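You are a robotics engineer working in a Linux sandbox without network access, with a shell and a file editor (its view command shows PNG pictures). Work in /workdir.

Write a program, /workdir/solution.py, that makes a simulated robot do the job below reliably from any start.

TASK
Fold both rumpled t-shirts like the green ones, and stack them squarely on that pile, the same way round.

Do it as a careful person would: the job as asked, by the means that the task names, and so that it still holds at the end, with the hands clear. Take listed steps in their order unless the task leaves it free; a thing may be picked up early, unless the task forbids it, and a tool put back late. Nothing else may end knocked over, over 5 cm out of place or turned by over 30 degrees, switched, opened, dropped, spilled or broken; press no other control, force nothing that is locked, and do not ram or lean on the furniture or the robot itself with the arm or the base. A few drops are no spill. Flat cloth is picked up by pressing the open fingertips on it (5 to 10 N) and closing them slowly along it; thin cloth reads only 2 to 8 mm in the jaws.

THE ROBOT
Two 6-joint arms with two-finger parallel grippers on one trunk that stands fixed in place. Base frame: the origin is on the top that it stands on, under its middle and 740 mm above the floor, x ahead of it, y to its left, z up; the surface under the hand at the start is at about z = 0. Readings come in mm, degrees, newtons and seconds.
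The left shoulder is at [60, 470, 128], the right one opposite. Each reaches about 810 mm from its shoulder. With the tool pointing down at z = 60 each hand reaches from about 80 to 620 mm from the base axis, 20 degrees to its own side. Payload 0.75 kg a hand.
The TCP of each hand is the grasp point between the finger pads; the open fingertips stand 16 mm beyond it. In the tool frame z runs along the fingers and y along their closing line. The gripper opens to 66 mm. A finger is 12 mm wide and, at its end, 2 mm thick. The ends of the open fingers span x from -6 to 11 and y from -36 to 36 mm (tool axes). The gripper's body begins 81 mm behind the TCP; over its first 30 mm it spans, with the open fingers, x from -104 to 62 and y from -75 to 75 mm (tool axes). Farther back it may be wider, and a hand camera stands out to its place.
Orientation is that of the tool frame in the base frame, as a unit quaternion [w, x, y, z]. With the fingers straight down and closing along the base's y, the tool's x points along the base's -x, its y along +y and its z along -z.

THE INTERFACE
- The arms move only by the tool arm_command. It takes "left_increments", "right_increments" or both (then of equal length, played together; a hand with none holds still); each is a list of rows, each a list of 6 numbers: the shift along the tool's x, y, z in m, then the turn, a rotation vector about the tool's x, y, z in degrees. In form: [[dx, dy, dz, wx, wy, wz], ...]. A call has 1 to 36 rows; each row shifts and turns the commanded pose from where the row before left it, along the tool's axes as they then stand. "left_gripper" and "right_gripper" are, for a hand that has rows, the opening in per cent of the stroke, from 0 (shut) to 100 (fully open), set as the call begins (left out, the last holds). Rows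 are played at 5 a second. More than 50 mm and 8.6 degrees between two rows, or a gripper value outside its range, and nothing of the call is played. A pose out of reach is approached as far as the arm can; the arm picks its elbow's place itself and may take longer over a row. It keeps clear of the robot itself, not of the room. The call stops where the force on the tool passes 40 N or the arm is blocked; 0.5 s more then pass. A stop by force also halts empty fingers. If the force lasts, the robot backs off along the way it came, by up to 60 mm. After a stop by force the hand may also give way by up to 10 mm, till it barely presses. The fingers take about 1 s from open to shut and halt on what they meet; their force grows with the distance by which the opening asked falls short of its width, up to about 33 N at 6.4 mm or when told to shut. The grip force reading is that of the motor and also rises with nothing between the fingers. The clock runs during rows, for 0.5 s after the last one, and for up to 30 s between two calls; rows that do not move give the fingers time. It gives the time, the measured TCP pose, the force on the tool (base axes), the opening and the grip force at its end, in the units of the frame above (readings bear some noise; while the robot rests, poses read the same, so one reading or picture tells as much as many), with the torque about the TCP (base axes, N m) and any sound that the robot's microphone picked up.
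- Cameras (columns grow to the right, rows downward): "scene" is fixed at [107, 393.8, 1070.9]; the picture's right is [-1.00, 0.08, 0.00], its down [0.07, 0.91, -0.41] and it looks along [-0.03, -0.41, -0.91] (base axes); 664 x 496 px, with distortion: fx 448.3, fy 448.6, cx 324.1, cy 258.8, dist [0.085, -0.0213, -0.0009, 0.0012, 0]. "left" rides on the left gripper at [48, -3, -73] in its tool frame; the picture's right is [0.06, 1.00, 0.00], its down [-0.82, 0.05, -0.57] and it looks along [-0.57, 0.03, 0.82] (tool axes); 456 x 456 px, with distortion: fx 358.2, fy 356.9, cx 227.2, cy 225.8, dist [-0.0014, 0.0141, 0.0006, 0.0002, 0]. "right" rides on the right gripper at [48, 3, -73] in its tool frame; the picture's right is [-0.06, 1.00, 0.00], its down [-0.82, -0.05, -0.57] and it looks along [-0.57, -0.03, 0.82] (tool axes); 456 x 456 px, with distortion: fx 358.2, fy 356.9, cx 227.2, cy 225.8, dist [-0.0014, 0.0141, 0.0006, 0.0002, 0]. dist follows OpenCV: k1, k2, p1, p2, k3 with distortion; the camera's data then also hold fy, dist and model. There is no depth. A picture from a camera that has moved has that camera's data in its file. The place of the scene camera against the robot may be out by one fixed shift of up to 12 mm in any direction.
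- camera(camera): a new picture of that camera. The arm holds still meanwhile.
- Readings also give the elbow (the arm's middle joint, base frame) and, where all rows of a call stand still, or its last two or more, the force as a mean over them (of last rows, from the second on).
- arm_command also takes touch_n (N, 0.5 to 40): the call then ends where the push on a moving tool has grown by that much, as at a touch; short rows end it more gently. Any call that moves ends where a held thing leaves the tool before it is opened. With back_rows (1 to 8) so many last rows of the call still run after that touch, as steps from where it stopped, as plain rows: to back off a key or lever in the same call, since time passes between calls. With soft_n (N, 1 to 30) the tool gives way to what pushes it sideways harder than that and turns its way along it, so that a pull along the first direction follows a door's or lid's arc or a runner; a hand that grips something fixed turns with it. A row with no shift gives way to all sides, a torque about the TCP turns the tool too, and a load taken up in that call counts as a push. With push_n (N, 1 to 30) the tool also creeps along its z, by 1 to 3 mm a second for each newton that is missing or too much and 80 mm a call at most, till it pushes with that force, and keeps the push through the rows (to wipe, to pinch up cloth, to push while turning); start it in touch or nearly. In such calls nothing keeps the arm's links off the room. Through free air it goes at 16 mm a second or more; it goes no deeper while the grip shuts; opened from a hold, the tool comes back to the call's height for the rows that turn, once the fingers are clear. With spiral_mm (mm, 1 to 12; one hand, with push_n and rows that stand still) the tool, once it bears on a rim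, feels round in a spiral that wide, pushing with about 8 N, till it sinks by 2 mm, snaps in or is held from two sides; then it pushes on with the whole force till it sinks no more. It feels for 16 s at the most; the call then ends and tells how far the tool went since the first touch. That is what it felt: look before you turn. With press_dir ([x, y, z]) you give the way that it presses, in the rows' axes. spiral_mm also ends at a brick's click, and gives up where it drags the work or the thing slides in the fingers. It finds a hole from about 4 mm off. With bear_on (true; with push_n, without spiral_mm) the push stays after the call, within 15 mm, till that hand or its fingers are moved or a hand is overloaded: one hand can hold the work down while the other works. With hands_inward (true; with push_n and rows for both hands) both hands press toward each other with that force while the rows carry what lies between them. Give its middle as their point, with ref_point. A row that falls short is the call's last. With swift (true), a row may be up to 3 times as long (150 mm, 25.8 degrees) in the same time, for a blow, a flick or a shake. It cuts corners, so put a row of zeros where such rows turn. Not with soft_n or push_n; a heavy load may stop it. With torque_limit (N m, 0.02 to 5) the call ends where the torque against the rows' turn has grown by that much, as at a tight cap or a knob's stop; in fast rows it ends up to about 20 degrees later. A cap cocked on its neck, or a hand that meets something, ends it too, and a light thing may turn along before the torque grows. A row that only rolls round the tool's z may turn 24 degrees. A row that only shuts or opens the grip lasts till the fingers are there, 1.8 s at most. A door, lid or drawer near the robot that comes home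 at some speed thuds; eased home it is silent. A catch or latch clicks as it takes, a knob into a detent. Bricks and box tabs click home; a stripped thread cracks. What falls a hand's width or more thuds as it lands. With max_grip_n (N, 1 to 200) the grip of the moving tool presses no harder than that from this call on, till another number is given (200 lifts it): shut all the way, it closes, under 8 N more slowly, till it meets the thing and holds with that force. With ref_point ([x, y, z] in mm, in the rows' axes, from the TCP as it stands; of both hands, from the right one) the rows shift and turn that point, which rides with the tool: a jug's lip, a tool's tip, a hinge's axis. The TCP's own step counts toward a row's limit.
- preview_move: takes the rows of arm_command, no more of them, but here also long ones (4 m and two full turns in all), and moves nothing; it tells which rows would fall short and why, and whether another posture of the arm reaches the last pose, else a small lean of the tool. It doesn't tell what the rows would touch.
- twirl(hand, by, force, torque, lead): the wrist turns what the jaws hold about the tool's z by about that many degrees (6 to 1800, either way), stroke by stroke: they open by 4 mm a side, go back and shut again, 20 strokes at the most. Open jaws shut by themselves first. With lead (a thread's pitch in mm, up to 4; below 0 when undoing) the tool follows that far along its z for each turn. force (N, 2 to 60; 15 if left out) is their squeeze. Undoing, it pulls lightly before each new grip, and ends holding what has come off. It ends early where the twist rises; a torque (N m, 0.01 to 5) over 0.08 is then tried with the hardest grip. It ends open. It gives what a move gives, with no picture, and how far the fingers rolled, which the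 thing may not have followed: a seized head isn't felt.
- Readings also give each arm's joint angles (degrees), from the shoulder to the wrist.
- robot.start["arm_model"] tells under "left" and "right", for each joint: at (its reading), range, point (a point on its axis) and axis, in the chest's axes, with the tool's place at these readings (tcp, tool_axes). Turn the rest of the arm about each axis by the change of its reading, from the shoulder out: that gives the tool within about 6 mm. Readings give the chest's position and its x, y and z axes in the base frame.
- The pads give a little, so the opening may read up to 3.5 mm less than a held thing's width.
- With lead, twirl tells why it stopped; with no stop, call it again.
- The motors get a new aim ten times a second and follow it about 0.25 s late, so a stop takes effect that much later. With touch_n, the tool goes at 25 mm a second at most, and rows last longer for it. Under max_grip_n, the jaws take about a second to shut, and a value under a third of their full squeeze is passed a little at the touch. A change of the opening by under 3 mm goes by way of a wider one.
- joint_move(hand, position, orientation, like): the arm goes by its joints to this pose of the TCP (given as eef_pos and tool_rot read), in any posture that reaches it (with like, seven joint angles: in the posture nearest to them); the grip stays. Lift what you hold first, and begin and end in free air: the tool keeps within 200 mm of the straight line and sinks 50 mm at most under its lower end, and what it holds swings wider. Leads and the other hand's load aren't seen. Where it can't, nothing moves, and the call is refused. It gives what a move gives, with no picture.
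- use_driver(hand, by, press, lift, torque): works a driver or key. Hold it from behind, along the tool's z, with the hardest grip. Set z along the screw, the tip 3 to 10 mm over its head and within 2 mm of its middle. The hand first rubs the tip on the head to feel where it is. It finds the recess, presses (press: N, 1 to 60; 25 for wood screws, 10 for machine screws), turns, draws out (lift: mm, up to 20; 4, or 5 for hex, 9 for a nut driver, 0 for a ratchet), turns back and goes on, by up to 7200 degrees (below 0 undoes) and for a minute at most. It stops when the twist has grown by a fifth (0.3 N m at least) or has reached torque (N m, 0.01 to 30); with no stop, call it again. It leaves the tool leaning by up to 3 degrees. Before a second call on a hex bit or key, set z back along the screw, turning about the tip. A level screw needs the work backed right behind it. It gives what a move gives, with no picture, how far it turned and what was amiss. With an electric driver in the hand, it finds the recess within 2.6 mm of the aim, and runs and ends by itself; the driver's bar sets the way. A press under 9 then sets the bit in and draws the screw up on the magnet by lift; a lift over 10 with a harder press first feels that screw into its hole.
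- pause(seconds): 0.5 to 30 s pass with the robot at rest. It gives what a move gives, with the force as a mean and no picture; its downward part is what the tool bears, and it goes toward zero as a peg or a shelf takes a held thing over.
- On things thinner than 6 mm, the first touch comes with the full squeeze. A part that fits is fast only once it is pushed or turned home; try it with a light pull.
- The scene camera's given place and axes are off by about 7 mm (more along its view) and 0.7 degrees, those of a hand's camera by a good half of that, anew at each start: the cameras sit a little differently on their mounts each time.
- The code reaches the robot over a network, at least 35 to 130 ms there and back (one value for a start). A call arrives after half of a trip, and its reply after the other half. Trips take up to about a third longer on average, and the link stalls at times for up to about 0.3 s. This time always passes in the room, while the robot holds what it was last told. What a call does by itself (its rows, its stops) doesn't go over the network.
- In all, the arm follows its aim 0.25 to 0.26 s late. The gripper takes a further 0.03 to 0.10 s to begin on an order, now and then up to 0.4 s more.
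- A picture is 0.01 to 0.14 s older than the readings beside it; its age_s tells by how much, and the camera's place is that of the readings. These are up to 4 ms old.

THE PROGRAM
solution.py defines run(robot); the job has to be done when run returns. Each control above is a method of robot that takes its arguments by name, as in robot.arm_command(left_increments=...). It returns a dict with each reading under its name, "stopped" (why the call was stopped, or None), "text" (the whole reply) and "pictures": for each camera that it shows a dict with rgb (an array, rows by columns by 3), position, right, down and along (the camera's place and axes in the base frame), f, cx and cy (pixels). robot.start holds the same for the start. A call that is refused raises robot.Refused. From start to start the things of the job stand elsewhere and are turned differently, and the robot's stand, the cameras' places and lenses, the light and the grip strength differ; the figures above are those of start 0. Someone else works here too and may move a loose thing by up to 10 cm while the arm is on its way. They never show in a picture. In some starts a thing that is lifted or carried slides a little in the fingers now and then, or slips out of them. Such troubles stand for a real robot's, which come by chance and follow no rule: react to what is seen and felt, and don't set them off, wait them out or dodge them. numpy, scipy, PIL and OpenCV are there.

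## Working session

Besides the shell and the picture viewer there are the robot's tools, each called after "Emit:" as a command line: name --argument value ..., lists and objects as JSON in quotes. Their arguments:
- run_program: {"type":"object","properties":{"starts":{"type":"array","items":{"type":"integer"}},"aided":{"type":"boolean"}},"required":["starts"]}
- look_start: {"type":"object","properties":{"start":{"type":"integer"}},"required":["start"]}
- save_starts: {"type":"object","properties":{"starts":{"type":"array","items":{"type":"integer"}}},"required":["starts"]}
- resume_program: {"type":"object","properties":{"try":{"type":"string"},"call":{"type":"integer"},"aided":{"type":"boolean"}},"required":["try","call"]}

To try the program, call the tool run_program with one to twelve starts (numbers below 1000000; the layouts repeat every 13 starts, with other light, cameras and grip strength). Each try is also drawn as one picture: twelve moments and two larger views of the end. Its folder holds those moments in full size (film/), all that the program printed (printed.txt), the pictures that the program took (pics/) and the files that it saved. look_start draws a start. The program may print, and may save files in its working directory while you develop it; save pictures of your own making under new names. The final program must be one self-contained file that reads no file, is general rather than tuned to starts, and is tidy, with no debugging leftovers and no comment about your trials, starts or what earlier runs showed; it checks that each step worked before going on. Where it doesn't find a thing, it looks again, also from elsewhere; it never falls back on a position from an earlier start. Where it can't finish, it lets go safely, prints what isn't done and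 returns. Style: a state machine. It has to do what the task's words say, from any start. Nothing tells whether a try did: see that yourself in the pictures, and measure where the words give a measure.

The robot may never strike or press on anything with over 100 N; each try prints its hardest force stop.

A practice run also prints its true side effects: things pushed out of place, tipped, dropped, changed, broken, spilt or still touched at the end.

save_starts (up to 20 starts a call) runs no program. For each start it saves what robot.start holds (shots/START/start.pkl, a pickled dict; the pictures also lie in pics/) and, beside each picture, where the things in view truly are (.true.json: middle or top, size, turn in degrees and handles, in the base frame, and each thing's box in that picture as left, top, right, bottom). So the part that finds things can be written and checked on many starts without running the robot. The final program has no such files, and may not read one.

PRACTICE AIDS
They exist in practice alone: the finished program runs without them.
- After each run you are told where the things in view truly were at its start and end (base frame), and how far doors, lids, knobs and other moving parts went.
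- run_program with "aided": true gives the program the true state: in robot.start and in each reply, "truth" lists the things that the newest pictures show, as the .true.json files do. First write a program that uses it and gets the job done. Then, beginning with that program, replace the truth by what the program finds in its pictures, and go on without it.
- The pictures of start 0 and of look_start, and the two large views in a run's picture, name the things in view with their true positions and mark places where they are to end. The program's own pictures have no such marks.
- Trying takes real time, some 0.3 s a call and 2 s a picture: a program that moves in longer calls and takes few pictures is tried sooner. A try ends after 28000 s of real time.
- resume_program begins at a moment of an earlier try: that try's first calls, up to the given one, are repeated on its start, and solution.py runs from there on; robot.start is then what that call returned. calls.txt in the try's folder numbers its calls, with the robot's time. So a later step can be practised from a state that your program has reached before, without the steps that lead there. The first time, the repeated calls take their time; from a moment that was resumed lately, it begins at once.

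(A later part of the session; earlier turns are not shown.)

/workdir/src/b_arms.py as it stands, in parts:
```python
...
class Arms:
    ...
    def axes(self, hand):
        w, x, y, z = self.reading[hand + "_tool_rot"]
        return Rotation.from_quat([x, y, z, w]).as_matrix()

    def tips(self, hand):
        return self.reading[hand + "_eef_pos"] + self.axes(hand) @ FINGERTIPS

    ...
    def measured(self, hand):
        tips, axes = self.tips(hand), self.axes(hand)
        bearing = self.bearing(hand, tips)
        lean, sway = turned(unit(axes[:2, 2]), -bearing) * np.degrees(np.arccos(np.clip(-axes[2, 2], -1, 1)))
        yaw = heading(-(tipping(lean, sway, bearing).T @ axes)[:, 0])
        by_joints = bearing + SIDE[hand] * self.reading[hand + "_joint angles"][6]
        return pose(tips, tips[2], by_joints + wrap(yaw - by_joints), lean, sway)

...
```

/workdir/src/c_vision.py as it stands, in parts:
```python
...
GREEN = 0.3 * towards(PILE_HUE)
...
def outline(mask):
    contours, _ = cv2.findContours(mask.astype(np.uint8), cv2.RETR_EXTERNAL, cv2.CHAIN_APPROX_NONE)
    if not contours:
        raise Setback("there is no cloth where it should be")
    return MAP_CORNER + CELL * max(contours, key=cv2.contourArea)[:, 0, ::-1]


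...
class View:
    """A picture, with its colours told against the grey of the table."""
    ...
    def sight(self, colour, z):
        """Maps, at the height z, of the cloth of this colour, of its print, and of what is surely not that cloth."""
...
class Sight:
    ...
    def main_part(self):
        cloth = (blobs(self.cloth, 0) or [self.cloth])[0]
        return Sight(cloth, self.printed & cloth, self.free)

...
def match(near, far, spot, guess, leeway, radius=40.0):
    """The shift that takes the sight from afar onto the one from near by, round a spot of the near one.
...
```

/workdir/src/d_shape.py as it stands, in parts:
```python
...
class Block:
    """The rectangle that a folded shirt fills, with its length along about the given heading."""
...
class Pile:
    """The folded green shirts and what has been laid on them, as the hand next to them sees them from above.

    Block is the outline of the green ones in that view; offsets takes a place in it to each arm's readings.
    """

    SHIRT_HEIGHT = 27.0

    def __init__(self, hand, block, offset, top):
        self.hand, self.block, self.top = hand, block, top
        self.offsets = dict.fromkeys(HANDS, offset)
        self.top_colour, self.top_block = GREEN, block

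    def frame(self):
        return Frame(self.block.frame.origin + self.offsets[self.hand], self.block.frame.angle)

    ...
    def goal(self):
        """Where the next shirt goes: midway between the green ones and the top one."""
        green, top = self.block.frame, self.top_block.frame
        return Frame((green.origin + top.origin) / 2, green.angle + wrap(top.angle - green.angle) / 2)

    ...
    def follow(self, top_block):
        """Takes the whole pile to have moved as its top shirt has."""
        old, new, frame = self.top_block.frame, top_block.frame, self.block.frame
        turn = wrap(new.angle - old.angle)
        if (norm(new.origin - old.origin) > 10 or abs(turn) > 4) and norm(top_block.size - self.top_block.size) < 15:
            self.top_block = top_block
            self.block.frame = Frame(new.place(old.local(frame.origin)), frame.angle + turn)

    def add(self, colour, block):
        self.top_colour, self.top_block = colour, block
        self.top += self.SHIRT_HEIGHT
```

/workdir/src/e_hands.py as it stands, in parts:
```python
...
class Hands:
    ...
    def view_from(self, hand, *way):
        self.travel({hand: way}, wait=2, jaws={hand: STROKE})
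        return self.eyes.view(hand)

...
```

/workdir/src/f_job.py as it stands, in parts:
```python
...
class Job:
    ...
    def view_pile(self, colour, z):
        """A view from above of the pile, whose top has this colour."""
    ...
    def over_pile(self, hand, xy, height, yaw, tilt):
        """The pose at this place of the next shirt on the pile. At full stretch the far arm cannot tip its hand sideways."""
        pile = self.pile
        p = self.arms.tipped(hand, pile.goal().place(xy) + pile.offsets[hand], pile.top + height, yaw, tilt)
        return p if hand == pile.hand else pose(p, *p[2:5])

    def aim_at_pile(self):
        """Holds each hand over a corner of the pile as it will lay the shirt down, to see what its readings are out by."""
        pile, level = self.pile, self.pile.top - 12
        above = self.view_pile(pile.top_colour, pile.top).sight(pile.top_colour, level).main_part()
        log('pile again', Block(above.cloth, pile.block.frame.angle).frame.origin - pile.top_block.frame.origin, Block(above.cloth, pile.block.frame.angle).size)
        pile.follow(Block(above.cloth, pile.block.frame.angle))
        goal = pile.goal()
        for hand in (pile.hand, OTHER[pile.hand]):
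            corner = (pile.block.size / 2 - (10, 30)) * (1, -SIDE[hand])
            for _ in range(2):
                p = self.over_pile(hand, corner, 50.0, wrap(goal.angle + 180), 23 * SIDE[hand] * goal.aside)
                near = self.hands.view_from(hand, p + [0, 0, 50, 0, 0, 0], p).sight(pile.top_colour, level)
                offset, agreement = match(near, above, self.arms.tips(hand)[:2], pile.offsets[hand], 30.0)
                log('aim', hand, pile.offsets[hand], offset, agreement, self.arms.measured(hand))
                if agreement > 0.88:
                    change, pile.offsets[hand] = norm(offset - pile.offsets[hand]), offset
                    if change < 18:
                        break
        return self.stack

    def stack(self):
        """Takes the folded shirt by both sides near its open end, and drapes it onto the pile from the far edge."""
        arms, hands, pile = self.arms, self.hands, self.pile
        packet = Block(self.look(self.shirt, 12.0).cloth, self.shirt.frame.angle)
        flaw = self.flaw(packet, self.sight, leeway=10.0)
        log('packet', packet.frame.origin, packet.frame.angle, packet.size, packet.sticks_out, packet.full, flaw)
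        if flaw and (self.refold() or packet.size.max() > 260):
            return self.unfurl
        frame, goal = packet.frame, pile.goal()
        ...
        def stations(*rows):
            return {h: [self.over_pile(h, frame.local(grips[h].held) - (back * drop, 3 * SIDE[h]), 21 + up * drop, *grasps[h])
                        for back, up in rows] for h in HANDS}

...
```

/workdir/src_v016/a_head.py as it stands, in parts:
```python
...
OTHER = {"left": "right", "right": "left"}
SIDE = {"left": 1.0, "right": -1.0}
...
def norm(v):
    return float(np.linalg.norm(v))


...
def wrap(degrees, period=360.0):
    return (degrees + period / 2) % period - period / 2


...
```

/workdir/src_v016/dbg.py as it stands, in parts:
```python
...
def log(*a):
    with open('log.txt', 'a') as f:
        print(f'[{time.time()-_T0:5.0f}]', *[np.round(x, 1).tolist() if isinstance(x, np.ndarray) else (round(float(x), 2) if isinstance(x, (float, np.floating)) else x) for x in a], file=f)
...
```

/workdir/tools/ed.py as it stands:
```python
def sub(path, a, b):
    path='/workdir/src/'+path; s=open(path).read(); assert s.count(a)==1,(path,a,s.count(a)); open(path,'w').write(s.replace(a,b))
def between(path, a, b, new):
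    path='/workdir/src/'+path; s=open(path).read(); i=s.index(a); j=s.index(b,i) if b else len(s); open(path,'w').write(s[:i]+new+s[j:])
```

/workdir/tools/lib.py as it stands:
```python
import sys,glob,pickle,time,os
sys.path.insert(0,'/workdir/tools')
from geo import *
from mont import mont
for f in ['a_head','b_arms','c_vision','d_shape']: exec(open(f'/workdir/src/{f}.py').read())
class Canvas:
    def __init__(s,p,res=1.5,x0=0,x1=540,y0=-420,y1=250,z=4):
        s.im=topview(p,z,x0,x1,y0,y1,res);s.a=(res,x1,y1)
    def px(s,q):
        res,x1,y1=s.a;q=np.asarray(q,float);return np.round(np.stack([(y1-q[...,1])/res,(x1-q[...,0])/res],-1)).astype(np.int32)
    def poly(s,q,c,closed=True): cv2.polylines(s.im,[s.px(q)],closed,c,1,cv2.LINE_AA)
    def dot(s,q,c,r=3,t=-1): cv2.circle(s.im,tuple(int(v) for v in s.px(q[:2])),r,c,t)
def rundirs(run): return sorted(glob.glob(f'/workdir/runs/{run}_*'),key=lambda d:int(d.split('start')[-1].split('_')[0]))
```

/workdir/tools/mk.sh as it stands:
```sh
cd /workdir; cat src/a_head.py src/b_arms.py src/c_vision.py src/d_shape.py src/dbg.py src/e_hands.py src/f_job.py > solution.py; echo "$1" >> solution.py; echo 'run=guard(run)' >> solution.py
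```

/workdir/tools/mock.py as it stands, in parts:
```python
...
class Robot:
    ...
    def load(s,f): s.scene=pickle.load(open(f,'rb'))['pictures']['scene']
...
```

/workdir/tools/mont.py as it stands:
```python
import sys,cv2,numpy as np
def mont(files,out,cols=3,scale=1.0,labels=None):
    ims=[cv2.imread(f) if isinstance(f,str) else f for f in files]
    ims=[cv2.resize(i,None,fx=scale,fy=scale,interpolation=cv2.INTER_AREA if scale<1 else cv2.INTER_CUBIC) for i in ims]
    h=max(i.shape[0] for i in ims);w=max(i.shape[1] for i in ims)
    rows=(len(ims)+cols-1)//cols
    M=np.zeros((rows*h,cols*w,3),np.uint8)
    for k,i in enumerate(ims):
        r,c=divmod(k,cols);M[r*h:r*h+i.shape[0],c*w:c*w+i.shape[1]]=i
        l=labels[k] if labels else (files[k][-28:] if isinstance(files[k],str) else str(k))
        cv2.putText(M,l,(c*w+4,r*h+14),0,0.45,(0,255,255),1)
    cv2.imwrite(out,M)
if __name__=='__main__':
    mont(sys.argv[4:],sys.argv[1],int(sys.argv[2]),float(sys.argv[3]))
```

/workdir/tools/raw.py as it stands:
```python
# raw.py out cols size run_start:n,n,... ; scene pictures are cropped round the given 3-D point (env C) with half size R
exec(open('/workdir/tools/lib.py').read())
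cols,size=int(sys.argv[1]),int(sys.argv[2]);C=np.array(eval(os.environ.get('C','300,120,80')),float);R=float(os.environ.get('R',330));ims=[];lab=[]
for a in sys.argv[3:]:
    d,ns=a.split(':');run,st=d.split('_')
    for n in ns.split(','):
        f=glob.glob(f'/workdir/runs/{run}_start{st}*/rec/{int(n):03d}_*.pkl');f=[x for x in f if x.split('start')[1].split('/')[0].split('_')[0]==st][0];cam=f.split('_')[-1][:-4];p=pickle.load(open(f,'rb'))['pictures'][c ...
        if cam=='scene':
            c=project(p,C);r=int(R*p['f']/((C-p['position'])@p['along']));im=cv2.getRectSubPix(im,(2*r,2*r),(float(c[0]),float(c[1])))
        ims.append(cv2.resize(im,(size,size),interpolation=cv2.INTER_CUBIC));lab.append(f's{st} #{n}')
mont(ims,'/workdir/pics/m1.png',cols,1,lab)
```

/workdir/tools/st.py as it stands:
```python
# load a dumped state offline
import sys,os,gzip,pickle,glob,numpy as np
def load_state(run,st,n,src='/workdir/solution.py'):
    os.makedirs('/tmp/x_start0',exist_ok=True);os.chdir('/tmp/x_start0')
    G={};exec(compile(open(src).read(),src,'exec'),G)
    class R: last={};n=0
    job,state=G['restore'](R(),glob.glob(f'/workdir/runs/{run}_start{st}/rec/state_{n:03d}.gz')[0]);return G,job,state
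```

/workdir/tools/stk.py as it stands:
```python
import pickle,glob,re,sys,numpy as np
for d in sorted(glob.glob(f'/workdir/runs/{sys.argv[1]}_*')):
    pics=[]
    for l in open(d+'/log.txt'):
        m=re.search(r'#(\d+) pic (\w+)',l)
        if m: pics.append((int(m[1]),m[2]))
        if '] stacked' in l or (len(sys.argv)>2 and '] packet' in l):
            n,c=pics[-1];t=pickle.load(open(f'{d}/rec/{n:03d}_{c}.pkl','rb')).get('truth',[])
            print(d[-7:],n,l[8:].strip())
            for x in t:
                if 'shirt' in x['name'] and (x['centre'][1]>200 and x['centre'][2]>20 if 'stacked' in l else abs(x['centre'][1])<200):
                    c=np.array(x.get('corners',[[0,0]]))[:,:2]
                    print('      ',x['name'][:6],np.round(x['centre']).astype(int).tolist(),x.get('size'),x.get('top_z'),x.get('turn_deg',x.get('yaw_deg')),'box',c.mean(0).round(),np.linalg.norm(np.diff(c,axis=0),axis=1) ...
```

```bash
cd /workdir; C=345,290,90 R=170 python3 tools/raw.py 5 310 017_41:162,164,166,168,184,187,189,191,193,197,201,203,207,209,213; grep "t=" runs/017_start41/log.txt | cut -c9-130 | tail -32
```

```text
   #175 t=242.9 r n=3 p=[256.9, -188.7, 31.4] F=[0.9, -0.5, 1.0] o=44.8 ff=0.0  
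   #176 t=245.0 l n=7 p=[231.3, -36.9, 21.1] F=[-1.0, 4.4, 12.4] o=45.4 ff=2.0 push_n=5 
   #176 t=245.0 r n=7 p=[256.9, -188.3, 24.5] F=[0.7, -2.0, 13.2] o=44.8 ff=0.1 push_n=5 
   #179 t=247.1 l n=6 p=[233.1, -54.0, 20.6] F=[0.4, -1.7, 11.3] o=5.6 ff=24.4 left_gripper=0 right_gripper=0 
   #179 t=247.1 r n=6 p=[255.7, -172.1, 25.9] F=[0.6, -0.7, 12.7] o=6.7 ff=23.7 left_gripper=0 right_gripper=0 
   #182 t=250.1 l n=10 p=[310.7, -35.9, 250.8] F=[-2.7, 5.9, -4.0] o=5.3 ff=23.9  
   #182 t=250.1 r n=10 p=[330.0, -160.5, 258.4] F=[-3.4, -2.9, -2.6] o=6.2 ff=24.0  
   #183 t=253.3 l n=13 p=[358.7, 356.3, 267.3] F=[2.3, -2.6, 1.2] o=5.3 ff=24.0  
   #183 t=253.3 r n=13 p=[349.0, 199.7, 243.4] F=[-2.9, -5.7, -1.4] o=6.2 ff=24.1  
   #186 t=255.1 l n=4 p=[405.6, 356.4, 234.0] F=[-3.7, -2.1, -1.5] o=5.3 ff=24.0  
   #186 t=255.1 r n=4 p=[405.4, 199.9, 223.9] F=[-3.5, -4.9, -1.7] o=6.2 ff=24.1  
   #188 t=256.5 l n=3 p=[399.0, 358.6, 171.1] F=[1.7, -3.0, 1.3] o=5.3 ff=24.0  
   #188 t=256.5 r n=3 p=[392.6, 198.3, 173.0] F=[1.5, 2.9, 0.6] o=6.2 ff=24.0  
   #190 t=257.9 l n=3 p=[349.9, 362.5, 134.0] F=[3.6, -2.4, -0.1] o=5.3 ff=23.9  
   #190 t=257.9 r n=3 p=[346.6, 200.0, 131.3] F=[0.8, 3.7, 0.4] o=6.2 ff=23.6  
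   #192 t=259.3 l n=3 p=[314.0, 362.0, 99.7] F=[3.1, -2.8, -0.6] o=5.3 ff=23.8  
   #192 t=259.3 r n=3 p=[313.5, 199.9, 88.8] F=[-2.4, -5.0, -0.2] o=6.2 ff=23.5  
   #194 t=260.3 l n=1 p=[307.5, 362.1, 83.0] F=[0.0, -0.5, 2.1] o=5.3 ff=24.2  
   #194 t=260.3 r n=1 p=[307.1, 202.6, 76.7] F=[-0.7, -2.3, 1.5] o=6.2 ff=23.6  
   #196 t=261.3 l n=1 p=[307.9, 362.0, 71.1] F=[0.4, -1.1, 1.7] o=5.3 ff=24.0  
   #196 t=261.3 r n=1 p=[306.5, 202.3, 66.8] F=[-3.3, -5.5, -0.1] o=6.2 ff=24.0  
   #199 t=262.4 r n=1 p=[306.6, 202.7, 66.2] F=[1.8, 3.7, 0.3] o=26.0 ff=0.1 right_gripper=39 
   #200 t=263.5 r n=2 p=[303.6, 185.8, 64.9] F=[3.5, 8.5, -0.3] o=26.0 ff=0.2  
   #202 t=264.6 r n=2 p=[305.6, 167.5, 83.6] F=[3.1, 7.7, -0.2] o=26.0 ff=0.1  
   #204 t=265.8 r n=2 p=[304.4, 160.1, 153.6] F=[0.2, 0.6, -2.8] o=26.0 ff=0.1  
   #205 t=266.7 l n=1 p=[306.5, 363.1, 69.9] F=[-1.2, -0.3, 0.0] o=26.3 ff=0.1 left_gripper=39 
   #206 t=267.5 l n=1 p=[309.5, 377.9, 72.3] F=[4.0, -0.2, -1.7] o=26.3 ff=0.3  
   #208 t=268.5 l n=1 p=[307.1, 397.4, 76.9] F=[3.4, 0.2, -1.1] o=26.3 ff=0.0  
   #210 t=269.7 l n=2 p=[303.0, 403.8, 147.4] F=[0.3, -0.7, -1.2] o=26.3 ff=0.0  
   #211 t=272.6 r n=11 p=[381.6, -468.6, 210.0] F=[2.9, 0.8, 0.3] o=26.0 ff=0.1 swift=True 
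   #212 t=275.0 l n=6 p=[309.9, 287.9, 312.1] F=[-2.6, 1.9, -2.9] o=66.1 ff=0.1 swift=True left_gripper=100 
   #214 t=277.0 l n=5 p=[385.6, 473.0, 212.7] F=[4.2, -0.5, 1.0] o=66.1 ff=0.1 swift=True 
```

View /workdir/pics/m1.png

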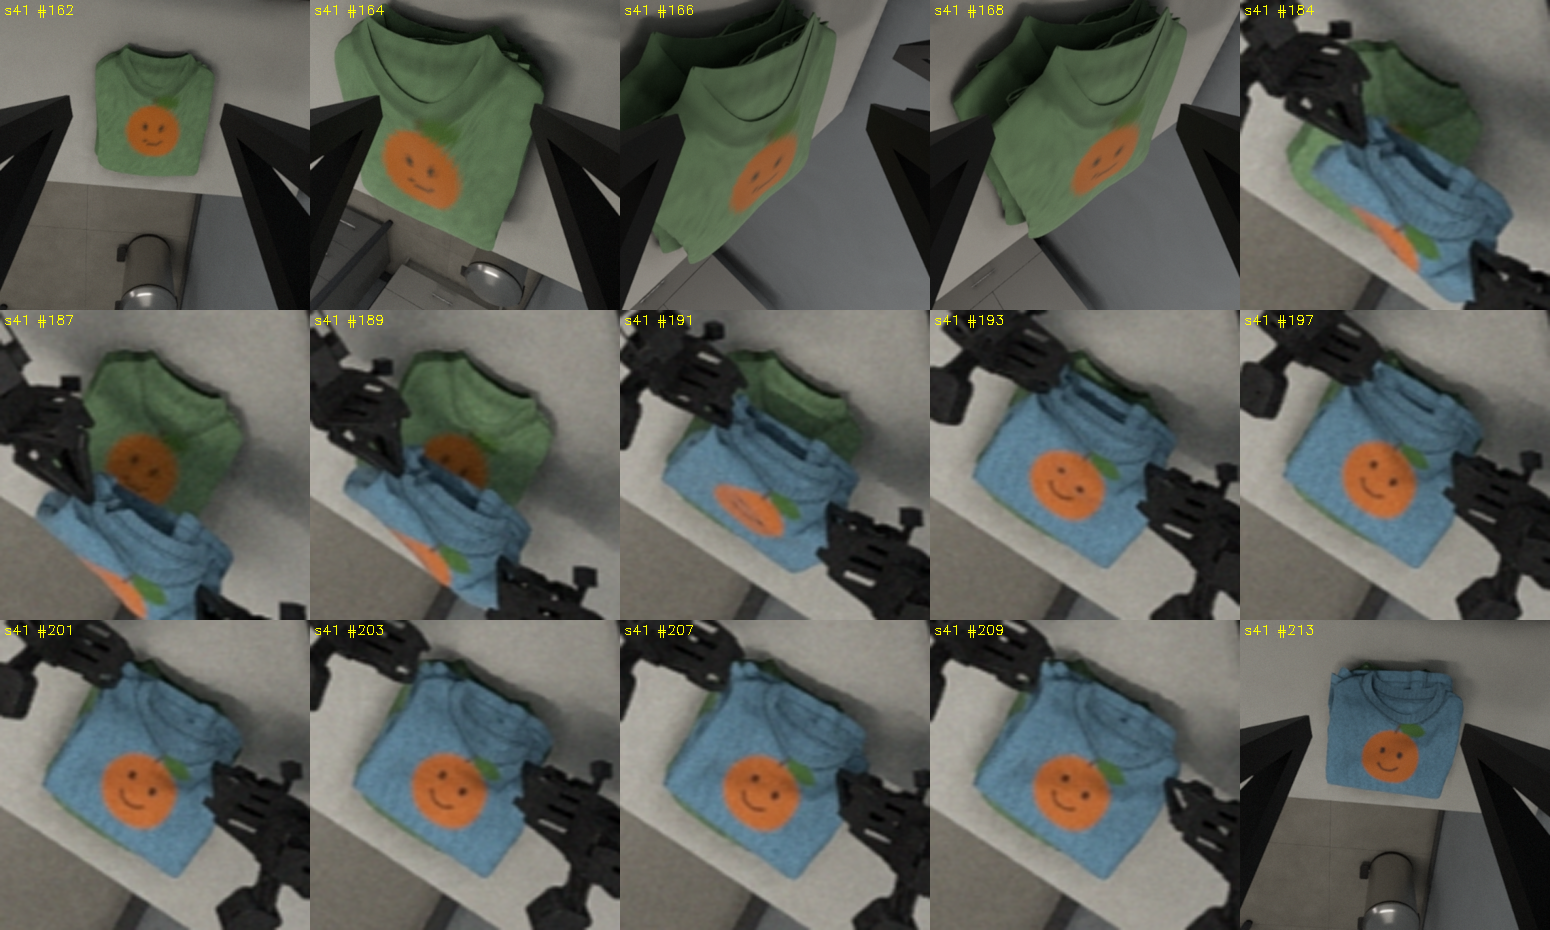

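```bash
cd /workdir; cat tools/lib.py; cat > /tmp/s3.py <<'E'
exec(open('/workdir/tools/lib.py').read())
sys.path.insert(0,'/workdir/tools')
from st import load_state
G,job,_=load_state('017',41,168)
d='/workdir/runs/017_start41/rec/'
def view(n,h):
    r=pickle.load(open(f'{d}{n}_{h}.pkl','rb'));job.arms.reading=r
    return View(r['pictures'][h],job.arms.axes(h)@job.eyes.mount[h]),job.arms.tips(h)
def circle(v,z):
    printed=ndimage.binary_fill_holes(v.sight(GREEN,z).printed);rim=outline(printed)
    s=np.r_[rim.mean(0),40];return optimize.least_squares(lambda q:np.linalg.norm(rim-q[:2],axis=1)-q[2],s,loss='soft_l1').x
va,_=view(162,'left');top=job.pile.top;c0=circle(va,top+3);print(c0,top,job.eyes.mount);above=va.sight(GREEN,top-12)
ims=[];lab=[]
for n,h in((164,'left'),(166,'right'),(168,'right')):
    v,t=view(n,h);print(n,'cam',v.position.round(),'tips',t.round())
    for z in (top-12,top-6,top,top+6,top+12):
        c=circle(v,z+3);o,a=match(v.sight(GREEN,z-12),above,t[:2],np.zeros(2),30.);print('  z',round(z),(c[:2]-c0[:2]).round(1),c[2].round(1),'match',o,round(a,3))
    cv=Canvas(v.picture,res=0.6,x0=200,x1=500,y0=130,y1=430,z=top-12)
    for q in outline(above.cloth): cv.dot(q,(0,0,255),1)
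    for q in outline(above.printed): cv.dot(q,(0,0,255),1)
    cv.dot(t[:2],(0,255,255),3);ims.append(cv.im);lab.append(str(n))
mont(ims,'/workdir/pics/m1.png',3,1,lab)
E
python3 /tmp/s3.py
```

```text
import sys,glob,pickle,time,os
sys.path.insert(0,'/workdir/tools')
from geo import *
from mont import mont
for f in ['a_head','b_arms','c_vision','d_shape']: exec(open(f'/workdir/src/{f}.py').read())
class Canvas:
    def __init__(s,p,res=1.5,x0=0,x1=540,y0=-420,y1=250,z=4):
        s.im=topview(p,z,x0,x1,y0,y1,res);s.a=(res,x1,y1)
    def px(s,q):
        res,x1,y1=s.a;q=np.asarray(q,float);return np.round(np.stack([(y1-q[...,1])/res,(x1-q[...,0])/res],-1)).astype(np.int32)
    def poly(s,q,c,closed=True): cv2.polylines(s.im,[s.px(q)],closed,c,1,cv2.LINE_AA)
    def dot(s,q,c,r=3,t=-1): cv2.circle(s.im,tuple(int(v) for v in s.px(q[:2])),r,c,t)
def rundirs(run): return sorted(glob.glob(f'/workdir/runs/{run}_*'),key=lambda d:int(d.split('start')[-1].split('_')[0]))
[378.32868403 296.6269631   38.45791116] 35.770077974853656 {'left': array([ 0.45785244,  3.42366885, -6.57635241]), 'right': array([-4.83405837, -0.60262492, 12.24694031])}
164 cam [226. 393. 173.] tips [273. 355.  85.]
  z 24 [-6.9 -5.3] 39.2 match [-16.   4.] 0.995
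  z 30 [-12.9  -1.2] 37.4 match [-16.   4.] 0.994
  z 36 [-19.1   2.9] 35.7 match [-18.   4.] 0.991
  z 42 [-25.   7.] 34.0 match [-18.   4.] 0.989
  z 48 [-30.7  11.3] 32.6 match [-20.   4.] 0.986
166 cam [212. 192. 111.] tips [271. 242.  69.]
  z 24 [  1.7 -10.6] 35.8 match [ -6. -18.] 0.997
  z 30 [-10.3 -17.2] 33.3 match [ -8. -20.] 0.995
  z 36 [-22.1 -24.4] 30.5 match [-12. -24.] 0.995
  z 42 [-34.3 -31. ] 27.8 match [-14. -24.] 0.992
  z 48 [-46.3 -37.6] 25.3 match [-18. -26.] 0.987
168 cam [212. 174. 121.] tips [269. 218.  71.]
  z 24 [  0.3 -10.7] 35.3 match [ -8. -20.] 0.995
  z 30 [-10.2 -18. ] 33.1 match [-10. -22.] 0.991
  z 36 [-20.7 -25.2] 30.7 match [-12. -24.] 0.991
  z 42 [-31.5 -32.3] 28.3 match [-16. -24.] 0.984
  z 48 [-42.1 -39.6] 26.0 match [-20. -26.] 0.984
```

View /workdir/pics/m1.png

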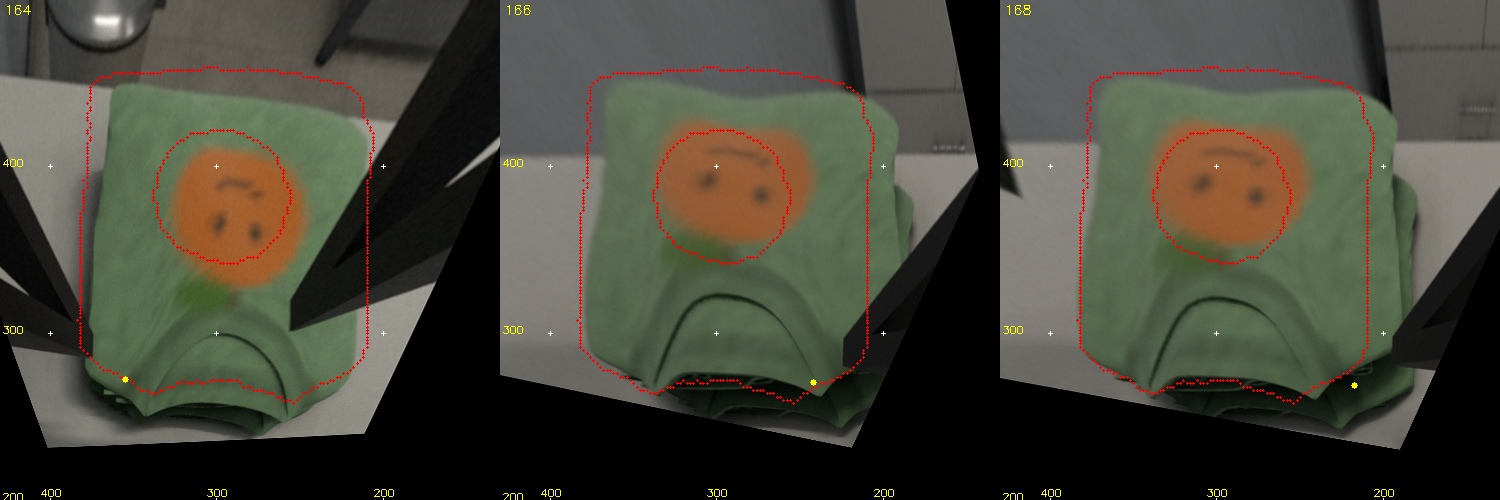

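```bash
cd /workdir; cat > /tmp/p19.py <<'E'
exec(open('/workdir/tools/ed.py').read())
sub('d_shape.py','self.hand, self.block, self.top = hand, block, top','self.hand, self.block, self.foot, self.top = hand, block, 0.0, top')
sub('d_shape.py','        self.top += self.SHIRT_HEIGHT','        self.foot, self.top = self.top, self.top + self.SHIRT_HEIGHT\n')
sub('d_shape.py','''offsets takes a place in it to each arm's readings.
''','''offsets takes a place in it to each arm's readings.
    The cloth of the topmost colour lies between the heights foot and top.
''')
between('f_job.py','    def aim_at_pile','    def stack(self)','''    def aim_at_pile(self):
        """Holds each hand over its corner of the pile, to see what its readings are out by where it will let the shirt go."""
        pile = self.pile
        above = self.view_pile(pile.top_colour, pile.top).sight(pile.top_colour, pile.top - 12).main_part()
        log('pile again', Block(above.cloth, pile.block.frame.angle).frame.origin - pile.top_block.frame.origin, Block(above.cloth, pile.block.frame.angle).size)
        pile.follow(Block(above.cloth, pile.block.frame.angle))
        for hand in (pile.hand, OTHER[pile.hand]):
            corner = (pile.block.size / 2 + (-12, 6)) * (1, -SIDE[hand])
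            for _ in range(2):
                p = self.over_pile(hand, corner, 40.0, wrap(pile.goal().angle + 180), (0.0, 0.0))
                near = self.hands.view_from(hand, p + [0, 0, 55, 0, 0, 0], p).sight(pile.top_colour, pile.foot + 5)
                offset, agreement = match(near, above, self.arms.tips(hand)[:2], pile.offsets[hand], 35.0)
                log('aim', hand, pile.offsets[hand], offset, agreement, self.arms.measured(hand))
                if agreement > 0.88:
                    change, pile.offsets[hand] = norm(offset - pile.offsets[hand]), offset
                    if change < 25:
                        break
        return self.stack

''')
sub('f_job.py','(back * drop, 3 * SIDE[h])','(back * drop, 2 * SIDE[h])')
E
python3 /tmp/p19.py;  sh tools/mk.sh "LIMIT=1;MAXCLOCK=680;P=dict(peeks=dict(stack=1))
def RESUME(robot):
    job,state=restore(robot,'/workdir/runs/016_start41/rec/state_160.gz')
    job.pile.offsets=dict.fromkeys(HANDS,job.pile.offset);job.pile.foot=0
    return job,job.aim_at_pile"
```

```text
(no output)
```

Emit:
resume_program --try "016_start41" --call 160 --aided true

```text
start 41: the program ran to its end; ended at 274 s after 42 calls; force stops 0; side effects: none; picture: runs/018_start41/film.png
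truly, at the start (base frame, mm): yellow t-shirt middle [377.0, -374.0, 22.0], its own corners (two of the hem, then the upper outer ends) [[409.0, -353.0, 6.0], [428.0, -363.0, 2.0], [355.0, -322.0, 3.0], [451.0, -420.0, 1.0]], the middle of its top edge [335.0, -393.0, 4.0], 25% lying open; blue t-shirt middle [82.0, 243.0, 22.0], its own corners (two of the hem, then the upper outer ends) [[167.0, 226.0, 2.0], [110.0, 322.0, 1.0], [49.0, 324.0, 1.0], [163.0, 153.0, 1.0]], the middle of its top edge [24.0, 261.0, 2.0], 25% lying open; folded green t-shirt middle [350.0, 294.0, 30.0], turned 91.0 degrees; folded green t-shirt middle [344.0, 289.0, 10.0], turned 89.0 degrees
truly, at the end (base frame, mm): yellow t-shirt middle [364.0, -460.0, 20.0], its own corners (two of the hem, then the upper outer ends) [[390.0, -431.0, 8.0], [409.0, -435.0, 2.0], [338.0, -402.0, 2.0], [446.0, -482.0, 1.0]], the middle of its top edge [320.0, -476.0, 4.0], 24% lying open; blue t-shirt middle [361.0, 296.0, 57.0], its own corners (two of the hem, then the upper outer ends) [[263.0, 267.0, 48.0], [266.0, 332.0, 54.0], [393.0, 298.0, 46.0], [358.0, 325.0, 69.0]], the middle of its top edge [288.0, 298.0, 47.0], 26% lying open; folded green t-shirt middle [348.0, 294.0, 30.0], turned 91.0 degrees; folded green t-shirt middle [342.0, 289.0, 10.0], turned 89.0 degrees; red plug middle [292.0, -698.0, 7.0], turned 0.0 degrees
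Not done: only 1 of the 2 shirts folded and stacked.
```

```bash
cd /workdir; cut -c1-190 runs/018_start41/log.txt | grep "aim\|stacked\|packet" ; grep "pic " runs/018_start41/log.txt | awk '{printf "%s%s ", $3,$5}'; python3 tools/stk.py 018 p; N=$(grep "pic " runs/018_start41/log.txt | sed 's/.*#\([0-9]*\) pic.*/\1/' | tr '\n' ' '); python3 - $N <<'E'
import sys,os
n=sys.argv[1:];os.system('C=345,290,90 R=170 python3 tools/raw.py 5 310 018_41:'+','.join(n[1:3]+n[-4:-1]))
E
```

```text
[    3] STATE aim_at_pile
[   10] aim left [-9.8, 2.2] [-7.8, 4.2] 0.98 [275.1, 389.7, 76.0, -1.3, 0.7, 0.4]
[   13] aim right [-9.8, 2.2] [-5.8, -17.8] 1.0 [271.4, 206.7, 61.7, -1.5, 39.9, -1.0]
[   17] packet [286.8, -103.9] -169.2 [192.8, 171.6] 4.76 0.99 None
[  221] stacked [3.7, -4.4] -4.77 [184.0, 179.5] 6.54 0.96 [[-0.2, 9.0], [2.8, 3.5]] None
#162left #164left #166right #168scene #170scene #171left #172right #175left #176right #178left #179right #182scene #189scene #200left #202scene start41 168 packet [286.8, -103.9] -169.2 [192.8, 171.6] 4.76 0.99 None
       blue t [301, -97, 15] None 42.0 None box [ 288. -102.] [172. 194.] 
start41 200 stacked [3.7, -4.4] -4.77 [184.0, 179.5] 6.54 0.96 [[-0.2, 9.0], [2.8, 3.5]] None
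       blue t [361, 296, 57] None 82.0 None box [351. 290.] [183. 161.] 
       folded [348, 294, 30] [180.0, 199.0, 20.0] None None box [0. 0.] [] 
```

View /workdir/pics/m1.png

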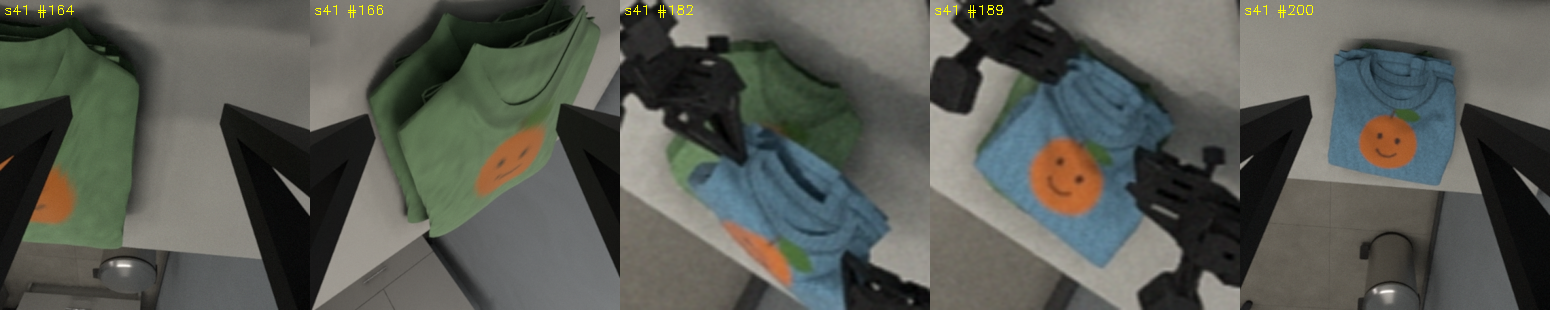

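```bash
cd /workdir; sh tools/mk.sh "LIMIT=2;MAXCLOCK=900;P=dict(peeks=dict(stack=1))"; cp -r src src_v019; python3 /tmp/m3.py | grep -v WARN | tail -8
```

```text
swing_strip -> fold_in_half sim 15 cpu 1.2
fold_in_half -> aim_at_pile sim 24 cpu 1.4
aim_at_pile -> stack sim 8 cpu 0.5
stack -> check_stack sim 32 cpu 1.3
check_stack -> next_shirt sim 5 cpu 0.3
recover -> stack sim 5 cpu 0.1
8
finish -> None sim 1 cpu 0.0
```

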